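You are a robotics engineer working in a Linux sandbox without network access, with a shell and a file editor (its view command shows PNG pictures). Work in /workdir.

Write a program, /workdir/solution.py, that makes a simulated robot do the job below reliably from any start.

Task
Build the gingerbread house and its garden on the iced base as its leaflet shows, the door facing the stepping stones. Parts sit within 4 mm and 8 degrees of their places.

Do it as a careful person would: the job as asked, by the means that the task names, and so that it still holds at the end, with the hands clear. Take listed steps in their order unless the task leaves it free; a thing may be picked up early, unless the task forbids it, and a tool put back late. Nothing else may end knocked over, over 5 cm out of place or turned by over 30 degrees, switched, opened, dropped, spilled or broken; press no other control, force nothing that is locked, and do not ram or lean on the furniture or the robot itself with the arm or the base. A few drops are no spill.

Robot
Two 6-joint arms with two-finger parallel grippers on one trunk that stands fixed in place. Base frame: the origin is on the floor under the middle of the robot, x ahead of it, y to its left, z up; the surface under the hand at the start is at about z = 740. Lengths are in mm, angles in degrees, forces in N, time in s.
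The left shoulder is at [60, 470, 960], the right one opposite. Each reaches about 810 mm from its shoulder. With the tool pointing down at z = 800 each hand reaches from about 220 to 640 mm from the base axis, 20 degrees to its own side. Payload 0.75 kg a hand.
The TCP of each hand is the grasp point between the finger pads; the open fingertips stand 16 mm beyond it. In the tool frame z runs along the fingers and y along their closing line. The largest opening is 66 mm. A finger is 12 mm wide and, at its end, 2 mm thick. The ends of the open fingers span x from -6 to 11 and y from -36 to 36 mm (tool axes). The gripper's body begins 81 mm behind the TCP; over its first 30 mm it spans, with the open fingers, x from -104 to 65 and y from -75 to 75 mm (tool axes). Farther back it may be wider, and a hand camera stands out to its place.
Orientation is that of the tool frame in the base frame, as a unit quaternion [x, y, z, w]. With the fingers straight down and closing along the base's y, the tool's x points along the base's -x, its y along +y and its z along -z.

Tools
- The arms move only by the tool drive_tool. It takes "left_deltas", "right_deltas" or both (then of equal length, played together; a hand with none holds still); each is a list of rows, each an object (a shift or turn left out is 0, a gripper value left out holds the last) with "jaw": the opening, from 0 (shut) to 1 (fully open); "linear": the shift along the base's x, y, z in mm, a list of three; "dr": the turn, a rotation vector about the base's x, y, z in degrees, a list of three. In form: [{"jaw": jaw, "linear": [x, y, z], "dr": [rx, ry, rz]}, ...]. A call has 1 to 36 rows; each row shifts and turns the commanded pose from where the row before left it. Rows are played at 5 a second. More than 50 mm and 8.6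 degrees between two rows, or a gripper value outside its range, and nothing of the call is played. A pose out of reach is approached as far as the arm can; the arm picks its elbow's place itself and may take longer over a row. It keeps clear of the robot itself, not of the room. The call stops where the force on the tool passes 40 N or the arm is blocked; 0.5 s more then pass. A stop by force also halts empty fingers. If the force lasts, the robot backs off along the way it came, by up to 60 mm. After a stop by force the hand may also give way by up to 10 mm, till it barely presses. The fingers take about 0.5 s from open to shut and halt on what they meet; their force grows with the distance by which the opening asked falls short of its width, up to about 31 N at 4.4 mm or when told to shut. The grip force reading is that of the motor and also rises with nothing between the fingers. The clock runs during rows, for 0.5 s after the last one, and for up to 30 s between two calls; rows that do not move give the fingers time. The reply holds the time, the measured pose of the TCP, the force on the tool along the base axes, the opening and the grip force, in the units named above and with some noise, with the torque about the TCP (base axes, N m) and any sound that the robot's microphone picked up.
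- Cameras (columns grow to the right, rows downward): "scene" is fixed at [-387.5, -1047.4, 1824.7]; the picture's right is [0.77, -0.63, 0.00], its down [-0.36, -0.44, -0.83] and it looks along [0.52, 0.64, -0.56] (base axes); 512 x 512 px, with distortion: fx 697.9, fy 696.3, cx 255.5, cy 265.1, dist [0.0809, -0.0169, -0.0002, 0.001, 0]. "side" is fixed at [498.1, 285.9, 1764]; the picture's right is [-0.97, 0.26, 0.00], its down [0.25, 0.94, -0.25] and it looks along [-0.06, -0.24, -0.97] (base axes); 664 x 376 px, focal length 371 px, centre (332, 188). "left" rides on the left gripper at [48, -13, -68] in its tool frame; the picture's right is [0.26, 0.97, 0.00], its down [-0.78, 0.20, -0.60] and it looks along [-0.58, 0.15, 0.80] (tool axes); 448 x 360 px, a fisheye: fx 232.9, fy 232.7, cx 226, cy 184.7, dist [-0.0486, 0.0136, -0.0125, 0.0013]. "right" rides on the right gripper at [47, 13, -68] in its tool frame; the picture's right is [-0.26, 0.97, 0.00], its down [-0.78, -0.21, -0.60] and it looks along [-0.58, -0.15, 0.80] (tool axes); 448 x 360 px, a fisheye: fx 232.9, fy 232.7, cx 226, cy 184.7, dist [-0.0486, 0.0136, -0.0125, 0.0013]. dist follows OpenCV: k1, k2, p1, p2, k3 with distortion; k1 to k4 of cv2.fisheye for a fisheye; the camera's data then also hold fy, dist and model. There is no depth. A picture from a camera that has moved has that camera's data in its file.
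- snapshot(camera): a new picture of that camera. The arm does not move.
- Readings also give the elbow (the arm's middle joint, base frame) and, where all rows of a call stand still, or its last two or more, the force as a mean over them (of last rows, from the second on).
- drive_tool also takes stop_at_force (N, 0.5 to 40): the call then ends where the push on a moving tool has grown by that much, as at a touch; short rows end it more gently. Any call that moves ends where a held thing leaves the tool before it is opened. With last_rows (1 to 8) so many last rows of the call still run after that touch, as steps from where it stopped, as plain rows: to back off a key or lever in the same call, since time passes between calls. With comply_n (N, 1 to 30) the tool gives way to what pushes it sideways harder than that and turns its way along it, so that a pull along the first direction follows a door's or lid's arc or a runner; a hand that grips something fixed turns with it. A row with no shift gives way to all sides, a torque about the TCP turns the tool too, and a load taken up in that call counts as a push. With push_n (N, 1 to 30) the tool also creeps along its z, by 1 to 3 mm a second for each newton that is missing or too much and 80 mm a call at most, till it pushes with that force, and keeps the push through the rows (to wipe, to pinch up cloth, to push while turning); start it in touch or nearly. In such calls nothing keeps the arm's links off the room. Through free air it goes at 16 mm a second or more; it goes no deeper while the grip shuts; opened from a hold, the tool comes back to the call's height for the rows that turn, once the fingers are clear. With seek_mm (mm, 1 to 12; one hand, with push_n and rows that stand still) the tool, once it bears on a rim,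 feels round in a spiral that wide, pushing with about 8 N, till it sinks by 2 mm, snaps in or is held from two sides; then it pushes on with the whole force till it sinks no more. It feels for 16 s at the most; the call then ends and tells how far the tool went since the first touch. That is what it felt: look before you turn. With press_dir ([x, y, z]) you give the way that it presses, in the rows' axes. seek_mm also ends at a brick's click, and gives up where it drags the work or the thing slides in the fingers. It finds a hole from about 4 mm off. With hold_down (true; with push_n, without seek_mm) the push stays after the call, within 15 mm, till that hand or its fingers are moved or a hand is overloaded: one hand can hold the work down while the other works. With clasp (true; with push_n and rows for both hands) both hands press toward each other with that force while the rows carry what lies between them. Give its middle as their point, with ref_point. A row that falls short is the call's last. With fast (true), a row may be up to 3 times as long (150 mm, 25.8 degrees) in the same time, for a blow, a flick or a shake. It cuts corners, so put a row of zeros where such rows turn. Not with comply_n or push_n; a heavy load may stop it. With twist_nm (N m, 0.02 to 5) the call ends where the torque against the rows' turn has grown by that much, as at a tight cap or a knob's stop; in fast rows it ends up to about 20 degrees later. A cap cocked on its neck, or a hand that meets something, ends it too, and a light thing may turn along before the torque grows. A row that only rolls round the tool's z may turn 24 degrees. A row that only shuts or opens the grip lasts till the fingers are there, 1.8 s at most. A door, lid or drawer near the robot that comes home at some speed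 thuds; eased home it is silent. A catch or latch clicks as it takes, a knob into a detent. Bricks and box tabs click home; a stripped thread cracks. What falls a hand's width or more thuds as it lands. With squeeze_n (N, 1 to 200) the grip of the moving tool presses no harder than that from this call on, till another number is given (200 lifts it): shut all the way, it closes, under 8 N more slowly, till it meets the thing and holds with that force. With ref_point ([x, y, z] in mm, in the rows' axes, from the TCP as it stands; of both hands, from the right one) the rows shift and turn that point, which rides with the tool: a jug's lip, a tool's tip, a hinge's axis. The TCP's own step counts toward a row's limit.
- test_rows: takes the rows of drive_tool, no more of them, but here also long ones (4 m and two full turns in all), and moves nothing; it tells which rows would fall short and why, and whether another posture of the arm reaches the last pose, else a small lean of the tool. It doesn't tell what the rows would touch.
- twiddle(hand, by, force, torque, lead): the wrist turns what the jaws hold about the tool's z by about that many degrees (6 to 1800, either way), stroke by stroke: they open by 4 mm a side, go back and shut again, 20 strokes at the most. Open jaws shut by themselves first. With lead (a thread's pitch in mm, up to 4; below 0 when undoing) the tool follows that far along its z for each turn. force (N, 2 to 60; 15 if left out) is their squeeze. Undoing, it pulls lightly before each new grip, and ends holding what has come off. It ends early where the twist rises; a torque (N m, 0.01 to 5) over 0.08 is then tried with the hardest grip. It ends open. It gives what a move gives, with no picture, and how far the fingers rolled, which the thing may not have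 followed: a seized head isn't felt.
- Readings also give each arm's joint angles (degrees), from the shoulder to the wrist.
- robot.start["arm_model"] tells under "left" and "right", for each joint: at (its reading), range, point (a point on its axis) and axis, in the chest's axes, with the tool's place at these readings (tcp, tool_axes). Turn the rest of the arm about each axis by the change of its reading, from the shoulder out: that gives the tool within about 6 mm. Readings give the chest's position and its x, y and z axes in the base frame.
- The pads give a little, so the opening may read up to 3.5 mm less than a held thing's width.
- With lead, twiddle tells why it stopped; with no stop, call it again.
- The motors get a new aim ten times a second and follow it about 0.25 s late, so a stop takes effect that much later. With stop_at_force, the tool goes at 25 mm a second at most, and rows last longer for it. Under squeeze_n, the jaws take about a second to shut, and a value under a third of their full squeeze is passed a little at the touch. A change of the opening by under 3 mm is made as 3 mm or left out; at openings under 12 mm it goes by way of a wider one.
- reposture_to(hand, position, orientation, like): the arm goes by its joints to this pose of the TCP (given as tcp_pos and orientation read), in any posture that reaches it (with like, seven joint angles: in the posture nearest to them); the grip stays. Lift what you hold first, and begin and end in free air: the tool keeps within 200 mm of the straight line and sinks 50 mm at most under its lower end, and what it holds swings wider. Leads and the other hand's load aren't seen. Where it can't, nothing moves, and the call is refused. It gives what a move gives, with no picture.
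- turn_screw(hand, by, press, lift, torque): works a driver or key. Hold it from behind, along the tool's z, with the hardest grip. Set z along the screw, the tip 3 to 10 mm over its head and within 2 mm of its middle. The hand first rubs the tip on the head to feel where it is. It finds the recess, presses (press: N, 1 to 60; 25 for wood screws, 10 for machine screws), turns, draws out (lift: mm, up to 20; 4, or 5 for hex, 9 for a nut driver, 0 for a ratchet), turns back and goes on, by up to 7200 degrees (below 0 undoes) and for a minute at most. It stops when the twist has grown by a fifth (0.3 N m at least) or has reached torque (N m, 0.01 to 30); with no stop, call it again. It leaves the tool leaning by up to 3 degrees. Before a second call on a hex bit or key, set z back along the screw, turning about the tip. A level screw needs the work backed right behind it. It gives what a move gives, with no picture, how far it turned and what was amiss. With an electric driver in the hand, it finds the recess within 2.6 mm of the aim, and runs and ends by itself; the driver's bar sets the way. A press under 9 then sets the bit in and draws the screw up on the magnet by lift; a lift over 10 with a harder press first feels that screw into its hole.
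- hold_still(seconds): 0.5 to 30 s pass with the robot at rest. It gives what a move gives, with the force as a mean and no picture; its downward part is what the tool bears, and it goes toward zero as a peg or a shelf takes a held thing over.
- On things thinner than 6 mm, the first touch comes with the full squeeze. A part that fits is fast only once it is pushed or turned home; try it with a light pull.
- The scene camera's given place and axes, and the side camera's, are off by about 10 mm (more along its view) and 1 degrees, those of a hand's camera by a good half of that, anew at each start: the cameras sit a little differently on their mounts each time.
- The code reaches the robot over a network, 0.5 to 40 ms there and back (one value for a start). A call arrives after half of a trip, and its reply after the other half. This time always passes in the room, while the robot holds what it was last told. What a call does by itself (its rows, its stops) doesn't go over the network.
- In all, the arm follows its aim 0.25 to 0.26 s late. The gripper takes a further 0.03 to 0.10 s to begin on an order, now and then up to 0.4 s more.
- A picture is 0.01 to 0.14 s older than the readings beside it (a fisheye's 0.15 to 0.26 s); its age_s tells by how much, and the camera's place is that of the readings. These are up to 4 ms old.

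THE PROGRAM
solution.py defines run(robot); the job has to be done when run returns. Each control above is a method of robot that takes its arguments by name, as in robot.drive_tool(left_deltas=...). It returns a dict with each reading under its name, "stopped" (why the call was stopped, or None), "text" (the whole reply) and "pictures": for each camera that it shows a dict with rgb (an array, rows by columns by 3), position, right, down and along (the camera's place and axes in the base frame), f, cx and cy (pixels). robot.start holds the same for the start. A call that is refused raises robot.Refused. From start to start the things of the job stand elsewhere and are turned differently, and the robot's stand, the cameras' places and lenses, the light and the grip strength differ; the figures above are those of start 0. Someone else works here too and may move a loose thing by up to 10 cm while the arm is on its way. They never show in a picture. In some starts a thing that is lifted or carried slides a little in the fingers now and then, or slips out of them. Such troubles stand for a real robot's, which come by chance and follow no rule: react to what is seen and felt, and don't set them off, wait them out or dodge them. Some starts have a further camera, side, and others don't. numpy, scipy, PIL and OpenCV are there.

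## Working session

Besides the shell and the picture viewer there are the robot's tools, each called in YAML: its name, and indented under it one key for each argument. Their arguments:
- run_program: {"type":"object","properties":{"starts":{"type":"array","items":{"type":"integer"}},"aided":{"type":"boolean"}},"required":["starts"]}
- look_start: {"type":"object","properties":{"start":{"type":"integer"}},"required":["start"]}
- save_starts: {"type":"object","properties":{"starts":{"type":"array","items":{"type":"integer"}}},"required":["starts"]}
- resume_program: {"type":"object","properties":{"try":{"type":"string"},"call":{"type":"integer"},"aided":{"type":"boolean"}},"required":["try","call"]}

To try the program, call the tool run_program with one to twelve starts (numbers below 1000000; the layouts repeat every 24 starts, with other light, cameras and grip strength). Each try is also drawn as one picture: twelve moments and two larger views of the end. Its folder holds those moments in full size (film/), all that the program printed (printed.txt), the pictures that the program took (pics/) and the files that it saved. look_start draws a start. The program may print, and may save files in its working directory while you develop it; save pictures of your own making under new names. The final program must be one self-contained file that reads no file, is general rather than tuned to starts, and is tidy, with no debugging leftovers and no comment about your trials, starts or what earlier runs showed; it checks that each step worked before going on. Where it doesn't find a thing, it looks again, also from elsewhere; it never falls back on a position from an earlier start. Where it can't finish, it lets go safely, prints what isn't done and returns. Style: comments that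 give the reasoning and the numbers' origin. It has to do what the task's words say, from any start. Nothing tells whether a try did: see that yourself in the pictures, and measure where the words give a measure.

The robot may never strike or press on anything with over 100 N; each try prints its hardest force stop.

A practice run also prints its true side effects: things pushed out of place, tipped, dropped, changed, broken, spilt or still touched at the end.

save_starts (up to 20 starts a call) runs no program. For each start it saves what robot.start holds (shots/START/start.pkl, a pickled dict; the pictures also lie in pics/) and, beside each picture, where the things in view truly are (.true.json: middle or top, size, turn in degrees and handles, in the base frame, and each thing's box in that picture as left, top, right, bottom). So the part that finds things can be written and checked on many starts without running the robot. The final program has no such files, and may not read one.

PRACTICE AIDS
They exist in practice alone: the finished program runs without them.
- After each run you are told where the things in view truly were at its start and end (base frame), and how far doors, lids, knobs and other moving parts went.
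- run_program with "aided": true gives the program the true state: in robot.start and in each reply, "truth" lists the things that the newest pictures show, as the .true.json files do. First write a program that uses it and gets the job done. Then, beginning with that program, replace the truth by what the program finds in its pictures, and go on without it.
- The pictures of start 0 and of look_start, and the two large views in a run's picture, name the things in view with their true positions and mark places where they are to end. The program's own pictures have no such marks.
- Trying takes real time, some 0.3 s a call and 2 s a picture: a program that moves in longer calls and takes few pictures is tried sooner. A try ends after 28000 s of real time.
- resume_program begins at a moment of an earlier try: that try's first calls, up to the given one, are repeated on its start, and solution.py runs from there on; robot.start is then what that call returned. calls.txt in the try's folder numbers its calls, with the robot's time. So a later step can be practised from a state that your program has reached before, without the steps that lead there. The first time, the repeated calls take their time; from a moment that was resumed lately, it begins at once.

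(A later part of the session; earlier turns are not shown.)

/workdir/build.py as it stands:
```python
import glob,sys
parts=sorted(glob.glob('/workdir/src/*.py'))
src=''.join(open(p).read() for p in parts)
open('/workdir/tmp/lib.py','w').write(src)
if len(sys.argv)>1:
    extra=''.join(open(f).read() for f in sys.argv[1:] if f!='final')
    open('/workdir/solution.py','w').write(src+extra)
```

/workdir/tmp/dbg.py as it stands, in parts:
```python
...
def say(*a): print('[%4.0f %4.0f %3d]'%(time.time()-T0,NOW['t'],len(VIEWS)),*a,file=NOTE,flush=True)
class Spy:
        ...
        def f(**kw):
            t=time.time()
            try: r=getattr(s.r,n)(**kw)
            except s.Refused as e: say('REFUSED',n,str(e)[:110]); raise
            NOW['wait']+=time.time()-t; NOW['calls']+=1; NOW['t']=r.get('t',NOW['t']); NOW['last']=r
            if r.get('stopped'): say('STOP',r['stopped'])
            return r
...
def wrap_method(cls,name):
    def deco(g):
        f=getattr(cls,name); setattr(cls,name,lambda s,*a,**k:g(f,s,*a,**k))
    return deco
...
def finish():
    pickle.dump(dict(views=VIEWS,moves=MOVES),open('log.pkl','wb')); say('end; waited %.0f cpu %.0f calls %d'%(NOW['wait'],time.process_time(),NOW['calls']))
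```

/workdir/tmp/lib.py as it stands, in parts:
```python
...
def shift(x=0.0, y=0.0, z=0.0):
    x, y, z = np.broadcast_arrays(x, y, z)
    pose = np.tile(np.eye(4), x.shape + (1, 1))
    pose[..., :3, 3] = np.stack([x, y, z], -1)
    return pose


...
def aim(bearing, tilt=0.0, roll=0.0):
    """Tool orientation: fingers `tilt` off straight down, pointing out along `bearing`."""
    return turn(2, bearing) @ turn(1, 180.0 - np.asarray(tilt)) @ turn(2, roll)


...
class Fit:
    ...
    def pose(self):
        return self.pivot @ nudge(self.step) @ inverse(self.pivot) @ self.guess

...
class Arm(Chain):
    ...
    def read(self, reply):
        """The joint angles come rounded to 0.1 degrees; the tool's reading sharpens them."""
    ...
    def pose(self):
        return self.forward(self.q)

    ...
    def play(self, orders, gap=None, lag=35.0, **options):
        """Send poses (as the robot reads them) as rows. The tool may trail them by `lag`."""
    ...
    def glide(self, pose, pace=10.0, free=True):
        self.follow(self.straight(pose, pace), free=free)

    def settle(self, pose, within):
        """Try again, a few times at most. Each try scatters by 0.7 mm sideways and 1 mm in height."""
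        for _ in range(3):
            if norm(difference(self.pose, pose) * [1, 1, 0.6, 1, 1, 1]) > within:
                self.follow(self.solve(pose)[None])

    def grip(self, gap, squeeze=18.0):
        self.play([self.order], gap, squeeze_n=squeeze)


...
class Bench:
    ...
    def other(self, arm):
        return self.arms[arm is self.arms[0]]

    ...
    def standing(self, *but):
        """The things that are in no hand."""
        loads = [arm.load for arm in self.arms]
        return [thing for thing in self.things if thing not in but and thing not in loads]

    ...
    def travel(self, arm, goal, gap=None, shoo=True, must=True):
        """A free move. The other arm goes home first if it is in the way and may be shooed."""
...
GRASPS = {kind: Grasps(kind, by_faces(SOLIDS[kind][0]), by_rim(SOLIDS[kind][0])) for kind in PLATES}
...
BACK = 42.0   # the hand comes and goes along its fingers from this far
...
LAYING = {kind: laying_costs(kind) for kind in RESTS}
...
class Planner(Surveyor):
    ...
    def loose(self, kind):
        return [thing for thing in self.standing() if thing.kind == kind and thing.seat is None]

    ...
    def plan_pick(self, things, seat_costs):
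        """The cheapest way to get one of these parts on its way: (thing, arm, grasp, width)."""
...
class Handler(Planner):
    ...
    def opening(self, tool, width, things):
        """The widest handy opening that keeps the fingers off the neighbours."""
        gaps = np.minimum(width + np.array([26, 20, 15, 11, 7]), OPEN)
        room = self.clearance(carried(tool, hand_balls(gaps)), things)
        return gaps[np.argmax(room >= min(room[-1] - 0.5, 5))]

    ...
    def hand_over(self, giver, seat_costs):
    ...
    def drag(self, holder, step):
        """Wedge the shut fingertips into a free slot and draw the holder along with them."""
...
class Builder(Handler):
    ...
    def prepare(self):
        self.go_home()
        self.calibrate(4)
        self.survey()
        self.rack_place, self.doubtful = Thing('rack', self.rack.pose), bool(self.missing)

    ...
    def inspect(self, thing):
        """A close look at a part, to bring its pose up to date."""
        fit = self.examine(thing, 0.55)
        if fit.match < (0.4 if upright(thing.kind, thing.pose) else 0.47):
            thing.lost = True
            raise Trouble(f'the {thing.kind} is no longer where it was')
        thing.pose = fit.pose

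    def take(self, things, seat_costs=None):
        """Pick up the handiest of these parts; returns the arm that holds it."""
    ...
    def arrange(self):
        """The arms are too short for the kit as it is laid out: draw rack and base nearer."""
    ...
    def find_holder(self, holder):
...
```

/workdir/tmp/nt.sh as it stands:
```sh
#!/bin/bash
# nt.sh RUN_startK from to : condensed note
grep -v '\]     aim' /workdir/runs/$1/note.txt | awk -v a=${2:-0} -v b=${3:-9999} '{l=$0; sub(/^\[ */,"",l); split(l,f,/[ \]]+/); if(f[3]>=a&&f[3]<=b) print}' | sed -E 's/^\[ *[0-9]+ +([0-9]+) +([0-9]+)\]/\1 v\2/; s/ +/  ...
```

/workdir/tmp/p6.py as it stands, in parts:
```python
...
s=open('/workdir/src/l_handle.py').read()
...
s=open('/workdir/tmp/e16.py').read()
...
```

```bash
cd /workdir; for k in 100 101 102 103 104 105 106 107 108 109 110 111; do echo -n "$k: "; grep -h "closed" runs/028_start$k/note.txt | sed -E 's/.*closed ([0-9.]+\/[0-9]+) force ([0-9.]+).*/\1:\2/' | head -24 | tr '\n' ' '; echo; done; ls runs/028_start108; grep -i -n "broke" -r runs/028_start108/*.txt | head; W=150 tmp/nt.sh 028_start108 170 204
```

```text
100: 20.3/23:3.9 5.5/7:25.9 4.9/7:27.7 4.9/7:25.1 5.7/7:26.5 17.7/19:6.1 17.9/19:4.5 8.1/9:8.3 3.9/6:26.0 3.9/6:25.8 3.9/6:28.0 3.6/6:27.2 17.7/18:6.2 17.4/18:6.7 20.0/23:6.6 20.8/23:4.3 20.3/23:5.0 20.5/23:5.8 21.1/23:5.6 
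101: 21.0/23:4.9 20.8/23:6.3 5.2/7:22.8 4.6/7:26.8 5.2/7:26.8 5.1/7:28.1 17.7/19:7.3 17.2/19:6.5 17.2/19:7.2 7.6/9:20.3 4.6/6:28.2 4.3/6:27.9 4.5/6:29.7 
102: 17.8/18:3.8 5.0/7:23.4 5.0/7:23.0 5.3/7:23.2 5.3/7:22.6 17.5/19:6.2 17.8/19:6.3 17.8/19:5.6 8.2/9:6.9 5.0/6:22.9 4.6/6:22.5 4.6/6:23.1 4.0/6:22.7 4.3/6:23.3 17.8/18:2.9 21.4/23:4.4 20.8/23:4.3 20.8/23:5.4 20.8/23:4.5 20.5/23:4.7 20.1/23:4.9 21.1/23:4.0 21.4/23:4.6 
103: 5.3/7:22.8 4.9/7:23.7 5.1/7:22.8 5.3/7:22.9 17.7/19:6.3 17.9/19:6.4 7.8/9:14.6 4.8/6:22.8 4.9/6:23.2 5.1/6:23.6 5.3/6:22.8 17.9/18:4.1 21.2/23:5.8 20.6/23:4.9 21.1/23:5.1 21.1/23:4.3 21.2/23:4.6 7.8/9:16.3 5.1/6:23.1 
104: 17.8/19:6.1 20.4/23:5.4 5.0/7:22.1 5.0/7:21.8 5.5/7:22.5 6.0/7:21.6 17.5/19:5.7 17.5/19:5.9 
105: 5.0/7:24.9 5.0/7:24.8 5.0/7:22.3 5.0/7:31.8 17.7/19:5.0 17.1/19:11.8 17.4/19:6.6 7.8/9:17.4 4.7/6:32.5 4.3/6:32.6 5.0/6:23.0 5.0/6:32.2 18.0/18:2.8 21.4/23:4.6 21.1/23:6.4 20.1/23:5.8 20.8/23:5.4 21.4/23:4.6 21.1/23:6.2 21.1/23:5.4 20.1/23:5.9 7.8/9:21.2 17.7/19:6.1 8.1/9:9.4 
106: 20.3/23:3.3 5.0/7:26.9 5.2/7:27.1 4.9/7:26.2 5.0/7:27.1 18.0/19:4.9 17.8/19:5.6 17.5/19:6.1 7.7/9:18.3 4.9/6:27.1 3.4/6:26.4 4.3/6:26.3 4.7/6:27.3 3.4/6:26.5 4.5/6:26.6 3.8/6:27.0 17.8/18:4.3 20.7/23:4.6 20.9/23:4.5 20.5/23:5.3 21.1/23:4.7 27.9/28:2.5 4.9/6:26.9 4.9/6:27.3 
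107: 17.6/19:6.5 20.9/23:5.5 4.5/7:24.5 4.3/7:31.5 4.9/7:24.8 5.5/7:28.5 17.8/19:5.9 17.5/19:6.0 
108: 20.6/23:5.9 4.8/7:25.6 4.8/7:27.8 5.4/7:22.9 5.5/7:26.3 17.3/19:7.0 18.0/19:4.2 8.3/9:5.0 4.2/6:28.7 2.8/6:32.8 2.2/6:32.8 2.2/6:32.9 2.2/6:32.9 2.2/6:33.0 2.3/6:33.4 2.3/6:33.7 2.2/6:32.7 2.2/6:33.2 2.2/6:32.9 2.0/6:33.0 2.2/6:33.4 2.2/6:33.5 2.2/6:33.1 2.0/6:33.3 
109: 20.8/23:4.4 4.4/7:24.6 4.8/7:24.9 5.6/7:25.1 5.6/7:25.2 18.0/19:5.0 17.6/19:5.5 8.0/9:6.9 4.8/6:25.0 4.8/6:25.1 4.8/6:25.3 4.0/6:24.5 5.2/6:25.4 18.0/18:3.0 21.2/23:4.2 20.8/23:4.4 20.4/23:5.8 8.4/9:5.6 18.0/19:5.6 8.0/9:6.6 20.8/23:4.6 20.8/23:4.3 21.2/23:4.4 20.8/23:3.4 
110: 17.9/19:4.8 17.6/18:5.6 5.0/7:26.0 5.3/7:26.7 4.1/7:25.6 
111: 4.6/7:26.7 4.6/7:25.6 5.2/7:27.3 5.5/7:27.5 17.7/19:5.6 17.4/19:6.7 17.4/19:6.9 
calls.txt
film
film.png
log.pkl
note.txt
pics
printed.txt
solution.py
1198 v170 inspect footed tree [414 250 779]m0.72 n142 [-0.1 -0.2 1.1 8.1 0.7 1.1]
1207 v171 pregrasp m0.44 n70 [-8.6 2.3 0.4 0 -0.3 0.1]
1216 v171 closed 4.2/6 force 28.7 [0.5 -0.2 -0.3 0 0.2 0.1]
1219 v172 gauge v1 try0 m0.64 n55 [-0.5 -0.1 -0 -0.8 -1 -0.7] 
1219 v172 pick True footed tree [414 250 800] left tilt 22 gap 4.2 slack 41
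1231 v173 gauge v1 try0 m0.62 n56 [0.2 0 -0.3 -1.2 -1.3 -0.7] 
1242 v175 gauge v2 try0 m0.65 n115 [-1.3 0.4 1 -0.6 2.6 -0.7] 
1249 v175 pregrasp m0.66 n116 [-1.5 0.4 1 -0.6 2.9 -0.8]
1259 v175 closed 2.8/6 force 32.8 [2.2 -0.3 1.2 -0.1 0.3 -0.2]
1264 v175 hand_over [504 66 899]
1274 v177 gauge v2 try0 m0.56 n129 [0.4 -0.4 -1.7 1.7 -0.4 2.7] 
1278 v177 pregrasp m0.56 n128 [0.8 -0 -1.1 1.2 -0.4 2.2]
1288 v177 closed 2.2/6 force 32.8 [-0.8 -1 -0.4 0 0 0.7]
1293 v177 hand_over [361 -147 912]
1298 v178 gauge v1 try2 m0.66 n50 [-3 1.6 8.4 -2.5 -5.4 -0.6] 
1312 v180 gauge v2 try1 m0.59 n114 [2 -0.1 -8.8 -2.3 5.7 -2.8] 
1318 v180 pregrasp m0.61 n113 [2.4 -0.2 -8.9 -2.3 5.9 0.3]
1329 v180 closed 2.2/6 force 32.9 [0.8 -0.4 0.4 -0 0.1 -0.2]
1334 v180 hand_over [328 146 917]
1345 v182 gauge v2 try0 m0.53 n129 [0.5 -0.2 -0.2 2.8 -1.2 2.1] 
1350 v182 pregrasp m0.46 n130 [1.3 -0.1 0.5 0.3 -1.7 1]
1359 v182 closed 2.2/6 force 32.9 [-1.4 -0.9 0.3 0.2 -0 0.6]
1364 v182 hand_over [360 -148 914]
1370 v183 gauge v1 try1 m0.63 n46 [-4 0.9 1.7 -2.5 -3.5 -1.3] 
1384 v185 gauge v2 try0 m0.47 n113 [3.8 -0.4 -4.6 -2.8 2.9 0.2] 
1391 v185 pregrasp m0.46 n112 [3.9 -0.1 -4.7 -2.3 2.9 0.3]
1401 v185 closed 2.2/6 force 33.0 [0.7 -0.8 -0.8 -0.1 -0.1 0.1]
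1406 v185 hand_over [330 147 916]
1417 v187 gauge v2 try0 m0.47 n130 [0.6 -0.5 -0.3 2.2 1.1 2.9] 
1422 v187 pregrasp m0.46 n130 [0.6 -0.4 -0.2 2.2 1.1 2.8]
1435 v187 closed 2.3/6 force 33.4 [0.7 -1.1 0.9 0.2 0.4 0.6]
1440 v187 hand_over [360 -149 909]
1445 v188 gauge v1 try0 m0.56 n53 [-1.7 0.1 0.9 -2.5 0.2 1] 
1454 v190 gauge v2 try0 m0.60 n103 [-0.9 -0 -1.5 -2.7 -0.2 -0.6] 
1454 v190 lower footed tree left tilt 20 slack 3
1463 v192 gauge v2 try0 m0.59 n101 [1.4 -0 0 -2.5 0.3 -0.1] AT [-3.4 -1.5 9.3 -0.3 0.5 -0.2]
1468 v194 lower footed tree left tilt 21 slack 2
1474 v196 gauge v2 try0 m0.59 n101 [-0 -0.1 0 -2.6 0.2 0.4] AT [-3.9 -1.6 9.1 -0.5 0.4 -0.4]
1479 v198 lower footed tree left tilt 21 slack 1
1489 v200 gauge v2 try1 m0.65 n99 [0.3 0.1 -0.6 -2.7 -1.7 -2.8] AT [-5.1 -1.4 13.4 0.7 2.1 3.1]
1508 v204 gauge v2 try0 m0.60 n114 [-1.2 -0.2 1.2 -3.3 1.8 -0.4] 
1514 v204 pregrasp m0.61 n114 [-1.3 -0.1 1.3 -3.1 1.8 -1.1]
1523 v204 closed 2.3/6 force 33.7 [1.3 -1 -0.4 0.1 -0.1 -0.2]
1528 v204 hand_over [490 55 919]
```

```bash
cd /workdir/tmp; cat zm.py | head -30; python3 zm.py 028_start108 3 110 held 171 172 173 174 175 176 177 178 179 180 181 182 190 191 192
```

```text
"zm.py RUN zoom radius x,y,z(base frame)|held|kind views.. : raw and overlaid close-ups"
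from sv import *
V,L=load(sys.argv[1]); k=float(sys.argv[2]); r=int(sys.argv[3]); what=sys.argv[4]; top=[];bot=[]
for i in map(int,sys.argv[5:]):
    v=V[i]; T=[(Thing(a,p),h) for a,p,_,h in v.d['things']]
    if what=='held': P=([t.centre for t,h in T if h] or [apply(v.pose@inverse(v.d['mount']),[0,0,45])])[0]
    elif ',' in what: P=apply([t.pose for t,h in T if t.kind=='base'][0],[float(a) for a in what.split(',')])
    else: P=min([t.centre for t,h in T if t.kind.replace(' ','_')==what],key=lambda c:angle_between(c-v.eye,v.pose[:3,2]))
    im=cv2.resize(bgr(v),None,fx=k,fy=k,interpolation=cv2.INTER_CUBIC)
    top.append(label(crop(v,im,P,k,r),'%d %s'%(i,v.d['arm']))); bot.append(crop(v,overlay(v,k),P,k,r))
n=max(1,1400//(2*r)); ims=[]
for j in range(0,len(top),n):
    a,b=top[j:j+n],bot[j:j+n]; pad=[top[0]*0]*(min(n,len(top))-len(a)); ims+=a+pad+b+pad
sheet(ims,min(n,len(top)))
```

View /workdir/tmp/a.png

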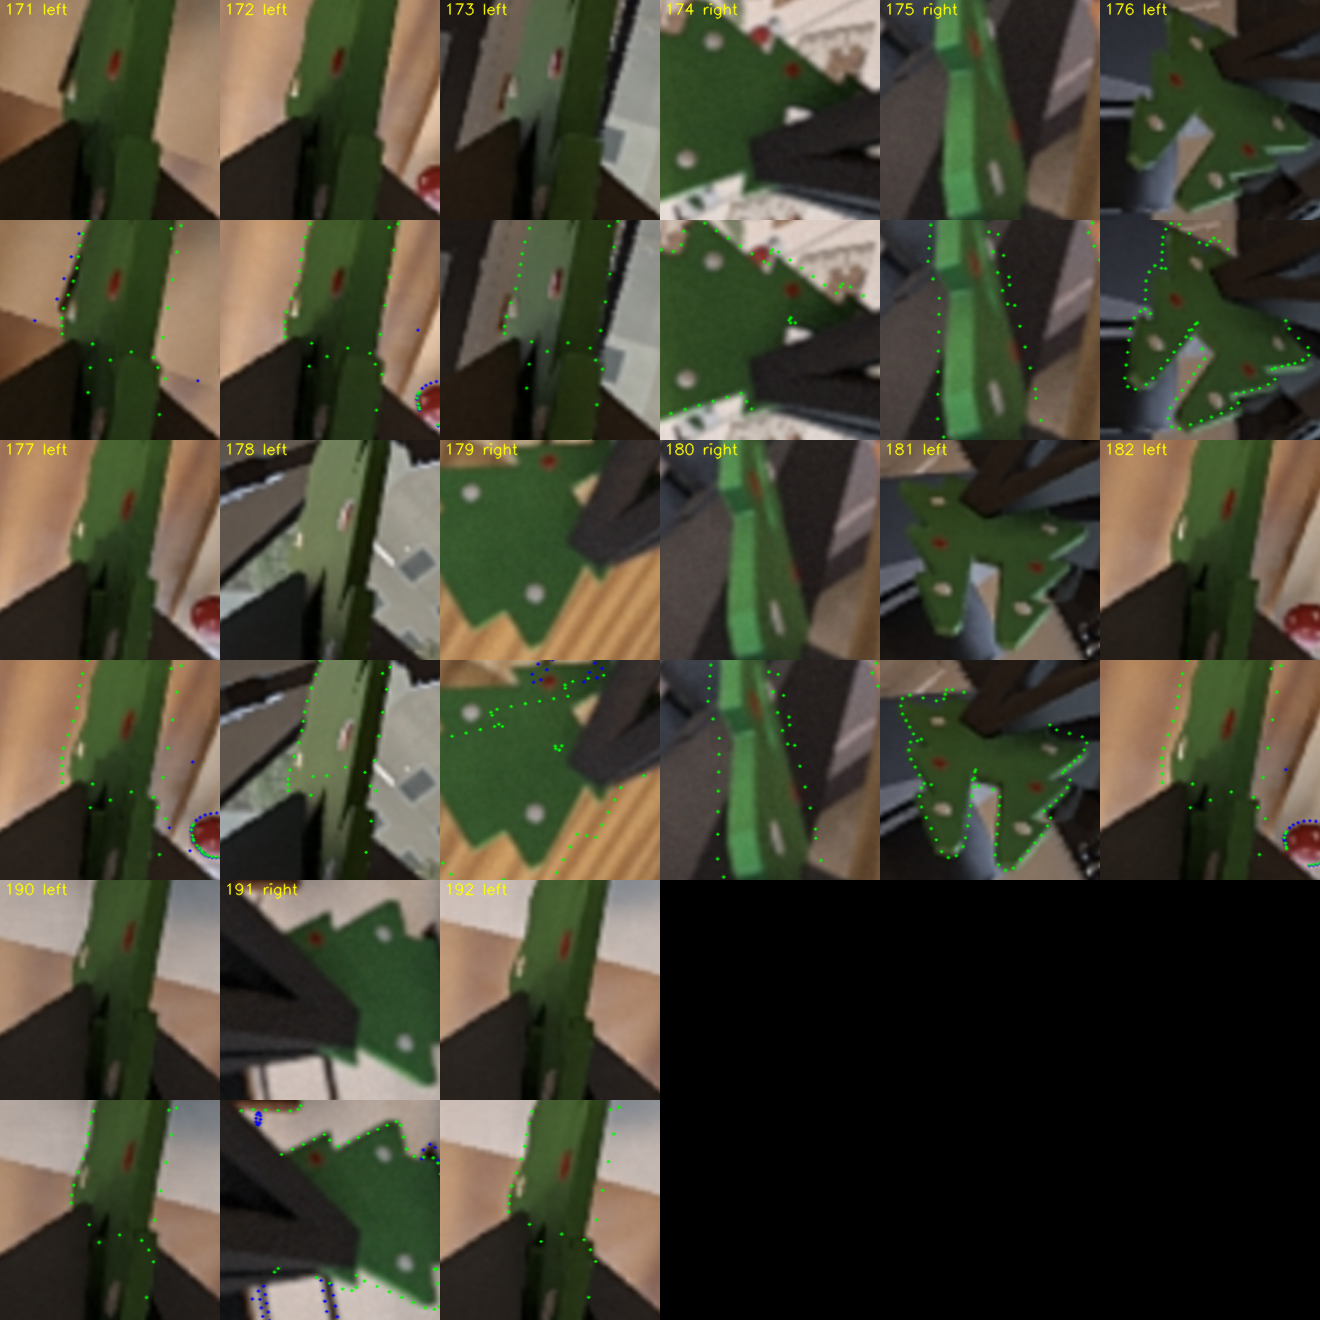

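```bash
cd /workdir; cat > tmp/g1.py <<'EOF'
def setup(robot): pass
def run(robot):
    b=Builder(Spy(robot)); b.prepare(); b.arrange()
    for kind in ('footed tree','wall','candy stick'):
        try:
            things=b.loose(kind); costs=dict.fromkeys(b.arms,0*LAYING[kind])
            plan=b.plan_pick(things,costs); b.inspect(plan[0]); thing,arm,grasp,w=b.plan_pick(plan[:1],costs)
            tool=thing.pose@grasp; op=b.opening(tool,w,b.standing(thing))
            b.travel(arm,tool@shift(z=-BACK),op)
            for back in (36,25,14,0): arm.glide(tool@shift(z=-back),6); arm.settle(tool@shift(z=-back),1.5)
            def rd(): r=NOW['last']; return '%.1f:%.0f'%(arm.gap,r[arm.name+'_grip_force'])
            opts=[[(w-1.5,25)],[(w-2.5,25)],[(w-3.5,25)],[(w-2.5,10)],[(w-3.5,15)],[(w-1.5,15),(0,15)],[(w-1.5,20),(0,20)],[(0,7)],[(0,12)],[(0,18)],[(0,25),(0,12),(0,25)]]
            if kind=='candy stick': opts=[[(w-1,7)],[(w-1.5,7)],[(w-2,7)],[(w-3,7)],[(w-2,4)],[(0,4)],[(0,7)],[(0,7)],[(0,9)]]
            for seq in opts:
                out=[]
                for jaw,sq in seq:
                    t=NOW['t']; arm.grip(jaw,sq); out.append(rd()+'(%.1fs)'%(NOW['t']-t))
                    for _ in range(2): arm.play([arm.order]*2); out.append(rd())
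                    out.append('|')
                say('GRIP',kind,seq,*out); arm.grip(op)
            arm.glide(tool@shift(z=-BACK),7)
            for jaw in (3.5,2.5):
                arm.grip(jaw,25); say('GRIP empty',jaw,rd()); arm.grip(op)
        except Exception: say(traceback.format_exc())
    finish()
EOF
python3 build.py tmp/dbg.py tmp/e16.py tmp/g1.py
```

```text
(no output)
```

run_program:
  starts: [108,105,104]
  aided: true

```text
start 108: the program ran to its end; ended at 710 s after 435 calls; force stops 0; side effects: house wall1 is still touched; picture: runs/029_start108/film.png
truly, at the start (base frame, mm): iced base middle [566.0, 28.0, 749.0], turned -84.0 degrees; side wall middle [584.0, 294.0, 775.0], turned -89.0 degrees; footed tree half middle [501.0, 338.0, 779.0], turned -89.0 degrees; pointed tree half middle [503.0, 248.0, 782.0], turned -89.0 degrees; side wall middle [625.0, 295.0, 775.0], turned -89.0 degrees; footed tree half middle [543.0, 248.0, 779.0], turned -89.0 degrees; pointed tree half middle [542.0, 338.0, 782.0], turned -89.0 degrees; door gable middle [707.0, 296.0, 791.0], turned -89.0 degrees; window gable middle [666.0, 296.0, 791.0], turned -89.0 degrees; chocolate fence middle [459.0, 358.0, 764.0], turned -89.0 degrees; chocolate fence middle [461.0, 292.0, 764.0], turned -89.0 degrees; chocolate fence middle [462.0, 226.0, 764.0], turned -89.0 degrees; lollipop middle [259.0, -157.0, 747.0], turned 78.0 degrees; roof panel middle [596.0, -199.0, 755.0], turned 3.0 degrees; lollipop middle [391.0, 135.0, 747.0], turned -65.0 degrees; roof panel middle [706.0, -201.0, 755.0], turned -5.0 degrees
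truly, at the end (base frame, mm): iced base middle [336.0, 30.0, 749.0], turned -96.0 degrees; side wall middle [456.0, 294.0, 776.0], turned -88.0 degrees; footed tree half middle [363.0, 336.0, 779.0], turned -88.0 degrees; pointed tree half middle [366.0, 246.0, 782.0], turned -88.0 degrees; side wall middle [488.0, 296.0, 775.0], turned -88.0 degrees; footed tree half middle [420.0, 248.0, 778.0], turned -88.0 degrees; pointed tree half middle [409.0, 338.0, 782.0], turned -88.0 degrees; door gable middle [581.0, 299.0, 791.0], turned -88.0 degrees; window gable middle [540.0, 297.0, 790.0], turned -88.0 degrees; chocolate fence middle [326.0, 356.0, 764.0], turned -88.0 degrees; chocolate fence middle [329.0, 290.0, 764.0], turned -88.0 degrees; chocolate fence middle [331.0, 224.0, 764.0], turned -88.0 degrees; lollipop middle [259.0, -157.0, 747.0], turned 78.0 degrees; roof panel middle [596.0, -199.0, 755.0], turned 3.0 degrees; lollipop middle [232.0, 215.0, 747.0], turned 58.0 degrees; roof panel middle [706.0, -201.0, 755.0], turned -5.0 degrees

start 105: the program ran to its end; ended at 380 s after 230 calls; force stops 0; side effects: house wall1 is still touched; picture: runs/029_start105/film.png
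truly, at the start (base frame, mm): iced base middle [447.0, -7.0, 749.0], turned 178.0 degrees; side wall middle [533.0, 222.0, 775.0], turned -88.0 degrees; footed tree half middle [449.0, 264.0, 779.0], turned -88.0 degrees; pointed tree half middle [452.0, 174.0, 782.0], turned -88.0 degrees; side wall middle [574.0, 223.0, 775.0], turned -88.0 degrees; footed tree half middle [493.0, 175.0, 779.0], turned -88.0 degrees; pointed tree half middle [490.0, 265.0, 782.0], turned -88.0 degrees; door gable middle [656.0, 226.0, 791.0], turned -88.0 degrees; window gable middle [615.0, 224.0, 791.0], turned -88.0 degrees; chocolate fence middle [408.0, 283.0, 764.0], turned -88.0 degrees; chocolate fence middle [410.0, 218.0, 764.0], turned -88.0 degrees; chocolate fence middle [412.0, 152.0, 764.0], turned -88.0 degrees; lollipop middle [309.0, -244.0, 747.0], turned 160.0 degrees; roof panel middle [561.0, -233.0, 755.0], turned 1.0 degrees; lollipop middle [383.0, -214.0, 747.0], turned 15.0 degrees; roof panel middle [687.0, -319.0, 755.0], turned 160.0 degrees
truly, at the end (base frame, mm): iced base middle [354.0, -23.0, 749.0], turned 174.0 degrees; side wall middle [433.0, 219.0, 776.0], turned -88.0 degrees; footed tree half middle [344.0, 261.0, 779.0], turned -88.0 degrees; pointed tree half middle [346.0, 171.0, 782.0], turned -88.0 degrees; side wall middle [473.0, 220.0, 775.0], turned -88.0 degrees; footed tree half middle [385.0, 172.0, 778.0], turned -88.0 degrees; pointed tree half middle [384.0, 262.0, 782.0], turned -88.0 degrees; door gable middle [548.0, 222.0, 791.0], turned -88.0 degrees; window gable middle [514.0, 221.0, 791.0], turned -88.0 degrees; chocolate fence middle [307.0, 281.0, 764.0], turned -88.0 degrees; chocolate fence middle [306.0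, 215.0, 765.0], turned -88.0 degrees; chocolate fence middle [311.0, 149.0, 764.0], turned -88.0 degrees; lollipop middle [309.0, -244.0, 747.0], turned 160.0 degrees; roof panel middle [561.0, -233.0, 755.0], turned 1.0 degrees; lollipop middle [383.0, -214.0, 747.0], turned 15.0 degrees; roof panel middle [687.0, -319.0, 755.0], turned 160.0 degrees

start 104: the program ran to its end; ended at 630 s after 426 calls; force stops 0; side effects: house wall1 is still touched; picture: runs/029_start104/film.png
truly, at the start (base frame, mm): iced base middle [552.0, -70.0, 749.0], turned -90.0 degrees; side wall middle [539.0, 187.0, 775.0], turned -89.0 degrees; footed tree half middle [456.0, 231.0, 779.0], turned -89.0 degrees; pointed tree half middle [457.0, 141.0, 782.0], turned -89.0 degrees; side wall middle [580.0, 187.0, 775.0], turned -89.0 degrees; footed tree half middle [498.0, 141.0, 779.0], turned -89.0 degrees; pointed tree half middle [497.0, 231.0, 782.0], turned -89.0 degrees; door gable middle [662.0, 189.0, 791.0], turned -89.0 degrees; window gable middle [621.0, 188.0, 791.0], turned -89.0 degrees; chocolate fence middle [415.0, 251.0, 764.0], turned -89.0 degrees; chocolate fence middle [416.0, 185.0, 764.0], turned -89.0 degrees; chocolate fence middle [417.0, 119.0, 764.0], turned -89.0 degrees; lollipop middle [568.0, -312.0, 747.0], turned 21.0 degrees; roof panel middle [334.0, -48.0, 755.0], turned 63.0 degrees; lollipop middle [336.0, -193.0, 748.0], turned -59.0 degrees; roof panel middle [675.0, -340.0, 755.0], turned 12.0 degrees
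truly, at the end (base frame, mm): iced base middle [357.0, -69.0, 749.0], turned -90.0 degrees; side wall middle [398.0, 185.0, 776.0], turned -88.0 degrees; footed tree half middle [308.0, 228.0, 779.0], turned -88.0 degrees; pointed tree half middle [323.0, 136.0, 782.0], turned -88.0 degrees; side wall middle [439.0, 186.0, 775.0], turned -88.0 degrees; footed tree half middle [353.0, 138.0, 779.0], turned -88.0 degrees; pointed tree half middle [349.0, 228.0, 782.0], turned -88.0 degrees; door gable middle [513.0, 190.0, 791.0], turned -88.0 degrees; window gable middle [472.0, 188.0, 790.0], turned -88.0 degrees; chocolate fence middle [272.0, 245.0, 764.0], turned -88.0 degrees; chocolate fence middle [274.0, 179.0, 764.0], turned -88.0 degrees; chocolate fence middle [278.0, 113.0, 764.0], turned -87.0 degrees; lollipop middle [568.0, -312.0, 747.0], turned 21.0 degrees; roof panel middle [294.0, -318.0, 755.0], turned 151.0 degrees; lollipop middle [544.0, -412.0, 747.0], turned 60.0 degrees; roof panel middle [675.0, -340.0, 755.0], turned 12.0 degrees
```

```bash
cd /workdir; for k in 108 105 104; do echo == $k; grep -h "GRIP\|Error\|Trouble\|STOP" runs/029_start$k/note.txt | cut -c17-170; done
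```

```text
== 108
STOP stopped in row 1 (left hand): the held thing left the tool; the commanded pose is now the measured one
e(f'the {self.name} arm did not get there: {reply["stopped"] or "it lags"}')
le: the left arm did not get there: stopped in row 1 (left hand): the held thing left the tool; the commanded pose is now the measured one
STOP stopped in row 1 (left hand): the held thing left the tool; the commanded pose is now the measured one
e(f'the {self.name} arm did not get there: {reply["stopped"] or "it lags"}')
le: the left arm did not get there: stopped in row 1 (left hand): the held thing left the tool; the commanded pose is now the measured one
GRIP candy stick [(np.float64(8.0), 7)] 8.3:6(2.3s) 8.3:6 8.3:6 |
GRIP candy stick [(np.float64(7.5), 7)] 8.0:11(2.4s) 8.0:11 8.0:11 |
GRIP candy stick [(np.float64(7.0), 7)] 8.2:6(2.3s) 8.2:7 8.2:7 |
GRIP candy stick [(np.float64(6.0), 7)] 8.4:5(2.3s) 8.4:5 8.4:5 |
GRIP candy stick [(np.float64(7.0), 4)] 7.6:32(2.6s) 8.3:6 8.3:6 |
GRIP candy stick [(0, 4)] 8.4:5(2.5s) 8.4:5 8.4:5 |
GRIP candy stick [(0, 7)] 8.4:4(2.3s) 8.4:4 8.4:4 |
GRIP candy stick [(0, 7)] 7.4:31(2.6s) 8.2:9 8.2:8 |
GRIP candy stick [(0, 9)] 8.3:6(2.5s) 8.3:6 8.3:6 |
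GRIP empty 3.5 2.8:0
GRIP empty 2.5 3.6:0
== 105
STOP stopped in row 1 (left hand): the held thing left the tool; the commanded pose is now the measured one
e(f'the {self.name} arm did not get there: {reply["stopped"] or "it lags"}')
le: the left arm did not get there: stopped in row 1 (left hand): the held thing left the tool; the commanded pose is now the measured one
STOP stopped in row 1 (left hand): the held thing left the tool; the commanded pose is now the measured one
e(f'the {self.name} arm did not get there: {reply["stopped"] or "it lags"}')
le: the left arm did not get there: stopped in row 1 (left hand): the held thing left the tool; the commanded pose is now the measured one
Type' object is not subscriptable
== 104
GRIP footed tree [(np.float64(4.5), 25)] 5.8:4(0.9s) 5.8:3 5.8:4 |
GRIP footed tree [(np.float64(3.5), 25)] 5.5:9(1.6s) 5.5:10 5.5:9 |
GRIP footed tree [(np.float64(2.5), 25)] 5.3:13(1.6s) 5.3:13 5.3:14 |
GRIP footed tree [(np.float64(3.5), 10)] 5.3:21(2.3s) 5.5:10 5.5:9 |
GRIP footed tree [(np.float64(2.5), 15)] 5.3:14(1.8s) 5.3:14 5.3:13 |
GRIP footed tree [(np.float64(4.5), 15), (0, 15)] 5.3:5(2.3s) 5.8:5 5.8:6 | 5.3:12(0.9s) 5.3:12 5.3:13 |
GRIP footed tree [(np.float64(4.5), 20), (0, 20)] 5.8:6(1.6s) 5.8:5 5.8:5 | 5.0:22(0.9s) 5.0:22 5.0:22 |
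GRIP footed tree [(0, 7)] 5.5:7(3.0s) 5.5:7 5.5:7 |
GRIP footed tree [(0, 12)] 5.5:11(1.9s) 5.5:11 5.5:11 |
GRIP footed tree [(0, 18)] 5.0:21(1.6s) 5.0:21 5.0:21 |
GRIP footed tree [(0, 25), (0, 12), (0, 25)] 5.0:22(0.9s) 5.0:22 5.0:22 | 5.5:12(1.2s) 5.5:12 5.5:12 | 5.0:22(1.2s) 5.0:21 5.0:22 |
GRIP empty 3.5 5.5:10
GRIP empty 2.5 5.3:14
GRIP wall [(np.float64(5.5), 25)] 6.5:4(0.9s) 6.5:4 6.5:3 |
GRIP wall [(np.float64(4.5), 25)] 6.0:8(1.6s) 6.0:8 6.0:7 |
GRIP wall [(np.float64(3.5), 25)] 5.8:11(1.6s) 5.8:12 5.8:12 |
GRIP wall [(np.float64(4.5), 10)] 5.5:19(2.1s) 6.0:6 6.0:7 |
GRIP wall [(np.float64(3.5), 15)] 7.0:0(1.3s) 5.8:11 5.8:11 |
GRIP wall [(np.float64(5.5), 15), (0, 15)] 5.5:18(1.3s) 5.5:18 5.5:18 | 5.5:14(1.2s) 5.5:14 5.5:13 |
STOP stopped in row 1 (left hand): the held thing left the tool; the commanded pose is now the measured one
e(f'the {self.name} arm did not get there: {reply["stopped"] or "it lags"}')
le: the left arm did not get there: stopped in row 1 (left hand): the held thing left the tool; the commanded pose is now the measured one
GRIP candy stick [(np.float64(8.0), 7)] 9.1:1(2.3s) 9.1:0 9.1:1 |
GRIP candy stick [(np.float64(7.5), 7)] 8.4:4(2.3s) 8.4:4 8.4:4 |
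GRIP candy stick [(np.float64(7.0), 7)] 7.9:14(2.5s) 7.9:14 7.9:14 |
GRIP candy stick [(np.float64(6.0), 7)] 7.9:13(2.5s) 7.9:13 7.9:13 |
GRIP candy stick [(np.float64(7.0), 4)] 8.2:8(2.3s) 8.2:8 8.2:9 |
GRIP candy stick [(0, 4)] 8.2:8(2.5s) 8.2:9 8.2:8 |
GRIP candy stick [(0, 7)] 7.9:13(2.5s) 7.9:12 7.9:13 |
GRIP candy stick [(0, 7)] 7.9:15(2.3s) 7.9:15 7.9:15 |
GRIP candy stick [(0, 9)] 7.9:15(2.1s) 7.9:15 7.9:16 |
GRIP empty 3.5 3.6:0
GRIP empty 2.5 3.6:0
```

```bash
cd /workdir; cat > tmp/g1.py <<'EOF'
def setup(robot): pass
MODE=[0]
def rd(arm): r=NOW['last']; return '%s %.1f:%.0f'%(arm.name,r[arm.name+'_finger_gap'],r[arm.name+'_grip_force'])
@wrap_method(Arm,'grip')
def _(f,s,gap,squeeze=18.0):
    if gap==0:
        o=B0[0].other(s)
        if o.load and MODE[0]==1:
            f(o,o.width-2.6,200); say('GRIP relaxed',rd(o)); o.play([o.order]*2); say('GRIP relaxed',rd(o))
        f(s,0,200); say('GRIP shut',rd(s),rd(o)); s.play([s.order]*4); say('GRIP shut',rd(s),rd(o))
    else: f(s,gap,200)
B0=[]
def run(robot):
    b=Builder(Spy(robot)); B0.append(b); b.prepare(); b.drag(b.rack,np.array([-100.,0,0])); b.find_holder(b.rack)
    for kind in ('footed tree','fence','pointed tree','wall'):
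        try:
            costs=dict.fromkeys(b.arms,0*LAYING[kind]+GRASPS[kind].costs)
            arm=b.take(b.loose(kind),costs); say('GRIP took',kind,rd(arm))
            for mode in (1,1,0,0):
                MODE[0]=mode; b.hand_over(arm,costs); arm=b.other(arm); say('GRIP passed',mode,kind,rd(arm))
            t=arm.load; b.travel(arm,shift(330,-330*arm.sign*-1 if 0 else -300,800)@aim(35*arm.sign)) if arm.name=='right' else b.travel(arm,shift(280,200,830)@aim(35*arm.sign))
            arm.load=None; arm.grip(30); b.things.remove(t)
        except Exception:
            say(traceback.format_exc())
            for arm in b.arms:
                if arm.load: b.things.remove(arm.load); arm.load=None; arm.grip(30)
    finish()
EOF
python3 build.py tmp/dbg.py tmp/e16.py tmp/g1.py
```

```text
(no output)
```

run_program:
  starts: [108,105]
  aided: true

```text
start 108: the program ran to its end; ended at 365 s after 242 calls; force stops 0; side effects: none; picture: runs/030_start108/film.png
truly, at the start (base frame, mm): iced base middle [566.0, 28.0, 749.0], turned -84.0 degrees; side wall middle [584.0, 294.0, 775.0], turned -89.0 degrees; footed tree half middle [501.0, 338.0, 779.0], turned -89.0 degrees; pointed tree half middle [503.0, 248.0, 782.0], turned -89.0 degrees; side wall middle [625.0, 295.0, 775.0], turned -89.0 degrees; footed tree half middle [543.0, 248.0, 779.0], turned -89.0 degrees; pointed tree half middle [542.0, 338.0, 782.0], turned -89.0 degrees; door gable middle [707.0, 296.0, 791.0], turned -89.0 degrees; window gable middle [666.0, 296.0, 791.0], turned -89.0 degrees; chocolate fence middle [459.0, 358.0, 764.0], turned -89.0 degrees; chocolate fence middle [461.0, 292.0, 764.0], turned -89.0 degrees; chocolate fence middle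 [462.0, 226.0, 764.0], turned -89.0 degrees; lollipop middle [259.0, -157.0, 747.0], turned 78.0 degrees; roof panel middle [596.0, -199.0, 755.0], turned 3.0 degrees; lollipop middle [391.0, 135.0, 747.0], turned -65.0 degrees; roof panel middle [706.0, -201.0, 755.0], turned -5.0 degrees
truly, at the end (base frame, mm): iced base middle [566.0, 28.0, 749.0], turned -84.0 degrees; side wall middle [493.0, 295.0, 774.0], turned -88.0 degrees; footed tree half middle [395.0, 338.0, 779.0], turned -88.0 degrees; pointed tree half middle [397.0, 248.0, 782.0], turned -88.0 degrees; side wall middle [525.0, 296.0, 775.0], turned -88.0 degrees; footed tree half middle [453.0, 250.0, 778.0], turned -88.0 degrees; pointed tree half middle [433.0, 339.0, 782.0], turned -88.0 degrees; door gable middle [599.0, 299.0, 791.0], turned -88.0 degrees; window gable middle [558.0, 297.0, 790.0], turned -88.0 degrees; chocolate fence middle [359.0, 357.0, 764.0], turned -88.0 degrees; chocolate fence middle [360.0, 292.0, 764.0], turned -88.0 degrees; chocolate fence middle [363.0, 225.0, 764.0], turned -88.0 degrees; lollipop middle [259.0, -157.0, 747.0], turned 78.0 degrees; roof panel middle [596.0, -199.0, 755.0], turned 3.0 degrees; lollipop middle [391.0, 135.0, 747.0], turned -65.0 degrees; roof panel middle [706.0, -201.0, 755.0], turned -5.0 degrees

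start 105: the program ran to its end; ended at 344 s after 227 calls; force stops 0; side effects: none; picture: runs/030_start105/film.png
truly, at the start (base frame, mm): iced base middle [447.0, -7.0, 749.0], turned 178.0 degrees; side wall middle [533.0, 222.0, 775.0], turned -88.0 degrees; footed tree half middle [449.0, 264.0, 779.0], turned -88.0 degrees; pointed tree half middle [452.0, 174.0, 782.0], turned -88.0 degrees; side wall middle [574.0, 223.0, 775.0], turned -88.0 degrees; footed tree half middle [493.0, 175.0, 779.0], turned -88.0 degrees; pointed tree half middle [490.0, 265.0, 782.0], turned -88.0 degrees; door gable middle [656.0, 226.0, 791.0], turned -88.0 degrees; window gable middle [615.0, 224.0, 791.0], turned -88.0 degrees; chocolate fence middle [408.0, 283.0, 764.0], turned -88.0 degrees; chocolate fence middle [410.0, 218.0, 764.0], turned -88.0 degrees; chocolate fence middle [412.0, 152.0, 764.0], turned -88.0 degrees; lollipop middle [309.0, -244.0, 747.0], turned 160.0 degrees; roof panel middle [561.0, -233.0, 755.0], turned 1.0 degrees; lollipop middle [383.0, -214.0, 747.0], turned 15.0 degrees; roof panel middle [687.0, -319.0, 755.0], turned 160.0 degrees
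truly, at the end (base frame, mm): iced base middle [447.0, -7.0, 749.0], turned 178.0 degrees; side wall middle [434.0, 220.0, 776.0], turned -87.0 degrees; footed tree half middle [342.0, 260.0, 778.0], turned -87.0 degrees; pointed tree half middle [355.0, 171.0, 782.0], turned -87.0 degrees; side wall middle [475.0, 222.0, 775.0], turned -87.0 degrees; footed tree half middle [395.0, 173.0, 779.0], turned -87.0 degrees; pointed tree half middle [391.0, 263.0, 782.0], turned -88.0 degrees; door gable middle [557.0, 226.0, 791.0], turned -87.0 degrees; window gable middle [516.0, 224.0, 791.0], turned -87.0 degrees; chocolate fence middle [308.0, 280.0, 764.0], turned -87.0 degrees; chocolate fence middle [311.0, 215.0, 764.0], turned -87.0 degrees; chocolate fence middle [315.0, 148.0, 764.0], turned -87.0 degrees; lollipop middle [309.0, -244.0, 747.0], turned 160.0 degrees; roof panel middle [561.0, -233.0, 755.0], turned 1.0 degrees; lollipop middle [383.0, -214.0, 747.0], turned 15.0 degrees; roof panel middle [687.0, -319.0, 755.0], turned 160.0 degrees
```

```bash
cd /workdir; for k in 108 105; do echo == $k; grep -h "GRIP\|Error\|Trouble\|STOP" runs/030_start$k/note.txt | cut -c1-170 | sed -E 's/^\[.*\] GRIP//' | tr '\n' ';'; echo; done
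```

```text
== 108
 shut left 3.8:33 right 66.0:0; shut left 3.8:33 right 66.0:0;    arm=b.take(b.loose(kind),costs); say('GRIP took',kind,rd(arm));KeyError: 'left_finger_gap'; shut left 5.0:33 right 66.0:0; shut left 5.0:33 right 66.0:0;    arm=b.take(b.loose(kind),costs); say('GRIP took',kind,rd(arm));KeyError: 'left_finger_gap'; shut left 4.6:33 right 66.0:0; shut left 4.4:32 right 66.0:0;    arm=b.take(b.loose(kind),costs); say('GRIP took',kind,rd(arm));KeyError: 'left_finger_gap'; shut left 4.1:33 right 66.0:0; shut left 4.0:33 right 66.0:0;    arm=b.take(b.loose(kind),costs); say('GRIP took',kind,rd(arm));KeyError: 'left_finger_gap';
== 105
 shut left 4.3:33 right 66.0:0; shut left 4.0:33 right 66.0:0;    arm=b.take(b.loose(kind),costs); say('GRIP took',kind,rd(arm));KeyError: 'left_finger_gap'; shut left 5.0:33 right 66.0:0; shut left 5.0:32 right 66.0:0;    arm=b.take(b.loose(kind),costs); say('GRIP took',kind,rd(arm));KeyError: 'left_finger_gap'; shut left 4.7:33 right 66.0:0; shut left 4.7:33 right 66.0:0;    arm=b.take(b.loose(kind),costs); say('GRIP took',kind,rd(arm));KeyError: 'left_finger_gap'; shut left 4.3:33 right 66.0:0; shut left 4.3:33 right 66.0:0;    arm=b.take(b.loose(kind),costs); say('GRIP took',kind,rd(arm));KeyError: 'left_finger_gap';
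```

```bash
cd /workdir; python3 - <<'EOF'
s=open('tmp/g1.py').read()
s=s.replace("def rd(arm): r=NOW['last'];","def rd(arm): arm.play([arm.order]) if 'left_finger_gap' not in NOW['last'] else 0; r=NOW['last'];")
open('tmp/g1.py','w').write(s)
EOF
python3 build.py tmp/dbg.py tmp/e16.py tmp/g1.py
```

```text
(no output)
```

run_program:
  starts: [108,105]
  aided: true

```text
start 108: the program ran to its end; ended at 728 s after 461 calls; force stops 0; side effects: house fir low2 on the floor; house wall1 broken; house fir low2 broken; picture: runs/031_start108/film.png
truly, at the start (base frame, mm): iced base middle [566.0, 28.0, 749.0], turned -84.0 degrees; side wall middle [584.0, 294.0, 775.0], turned -89.0 degrees; footed tree half middle [501.0, 338.0, 779.0], turned -89.0 degrees; pointed tree half middle [503.0, 248.0, 782.0], turned -89.0 degrees; side wall middle [625.0, 295.0, 775.0], turned -89.0 degrees; footed tree half middle [543.0, 248.0, 779.0], turned -89.0 degrees; pointed tree half middle [542.0, 338.0, 782.0], turned -89.0 degrees; door gable middle [707.0, 296.0, 791.0], turned -89.0 degrees; window gable middle [666.0, 296.0, 791.0], turned -89.0 degrees; chocolate fence middle [459.0, 358.0, 764.0], turned -89.0 degrees; chocolate fence middle [461.0, 292.0, 764.0], turned -89.0 degrees; chocolate fence middle [462.0, 226.0, 764.0], turned -89.0 degrees; lollipop middle [259.0, -157.0, 747.0], turned 78.0 degrees; roof panel middle [596.0, -199.0, 755.0], turned 3.0 degrees; lollipop middle [391.0, 135.0, 747.0], turned -65.0 degrees; roof panel middle [706.0, -201.0, 755.0], turned -5.0 degrees
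truly, at the end (base frame, mm): iced base middle [566.0, 28.0, 749.0], turned -84.0 degrees; side wall middle [346.0, -110.0, 742.0], turned 163.0 degrees; footed tree half middle [396.0, 338.0, 779.0], turned -88.0 degrees; pointed tree half middle [399.0, 248.0, 782.0], turned -88.0 degrees; side wall middle [526.0, 297.0, 775.0], turned -88.0 degrees; footed tree half middle [145.0, -485.0, 2.0], turned -47.0 degrees; pointed tree half middle [225.0, -18.0, 742.0], turned 95.0 degrees; door gable middle [608.0, 300.0, 791.0], turned -88.0 degrees; window gable middle [567.0, 299.0, 791.0], turned -88.0 degrees; chocolate fence middle [360.0, 358.0, 764.0], turned -88.0 degrees; chocolate fence middle [279.0, 207.0, 759.0], turned -40.0 degrees; chocolate fence middle [364.0, 226.0, 764.0], turned -88.0 degrees; lollipop middle [259.0, -157.0, 747.0], turned 78.0 degrees; roof panel middle [596.0, -199.0, 755.0], turned 3.0 degrees; lollipop middle [391.0, 135.0, 747.0], turned -65.0 degrees; roof panel middle [706.0, -201.0, 755.0], turned -5.0 degrees

start 105: the program ran to its end; ended at 704 s after 439 calls; force stops 0; side effects: house wall1 broken; picture: runs/031_start105/film.png
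truly, at the start (base frame, mm): iced base middle [447.0, -7.0, 749.0], turned 178.0 degrees; side wall middle [533.0, 222.0, 775.0], turned -88.0 degrees; footed tree half middle [449.0, 264.0, 779.0], turned -88.0 degrees; pointed tree half middle [452.0, 174.0, 782.0], turned -88.0 degrees; side wall middle [574.0, 223.0, 775.0], turned -88.0 degrees; footed tree half middle [493.0, 175.0, 779.0], turned -88.0 degrees; pointed tree half middle [490.0, 265.0, 782.0], turned -88.0 degrees; door gable middle [656.0, 226.0, 791.0], turned -88.0 degrees; window gable middle [615.0, 224.0, 791.0], turned -88.0 degrees; chocolate fence middle [408.0, 283.0, 764.0], turned -88.0 degrees; chocolate fence middle [410.0, 218.0, 764.0], turned -88.0 degrees; chocolate fence middle [412.0, 152.0, 764.0], turned -88.0 degrees; lollipop middle [309.0, -244.0, 747.0], turned 160.0 degrees; roof panel middle [561.0, -233.0, 755.0], turned 1.0 degrees; lollipop middle [383.0, -214.0, 747.0], turned 15.0 degrees; roof panel middle [687.0, -319.0, 755.0], turned 160.0 degrees
truly, at the end (base frame, mm): iced base middle [447.0, -7.0, 749.0], turned 178.0 degrees; side wall middle [354.0, 165.0, 756.0], turned -73.0 degrees; footed tree half middle [283.0, 82.0, 743.0], turned 96.0 degrees; pointed tree half middle [215.0, -15.0, 742.0], turned -81.0 degrees; side wall middle [476.0, 222.0, 775.0], turned -87.0 degrees; footed tree half middle [400.0, 177.0, 779.0], turned -87.0 degrees; pointed tree half middle [386.0, 262.0, 782.0], turned -87.0 degrees; door gable middle [551.0, 225.0, 791.0], turned -87.0 degrees; window gable middle [517.0, 224.0, 791.0], turned -87.0 degrees; chocolate fence middle [309.0, 280.0, 764.0], turned -87.0 degrees; chocolate fence middle [418.0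, -140.0, 743.0], turned 152.0 degrees; chocolate fence middle [312.0, 153.0, 765.0], turned -87.0 degrees; lollipop middle [309.0, -244.0, 747.0], turned 160.0 degrees; roof panel middle [561.0, -233.0, 755.0], turned 1.0 degrees; lollipop middle [383.0, -214.0, 747.0], turned 15.0 degrees; roof panel middle [687.0, -319.0, 755.0], turned 160.0 degrees
```

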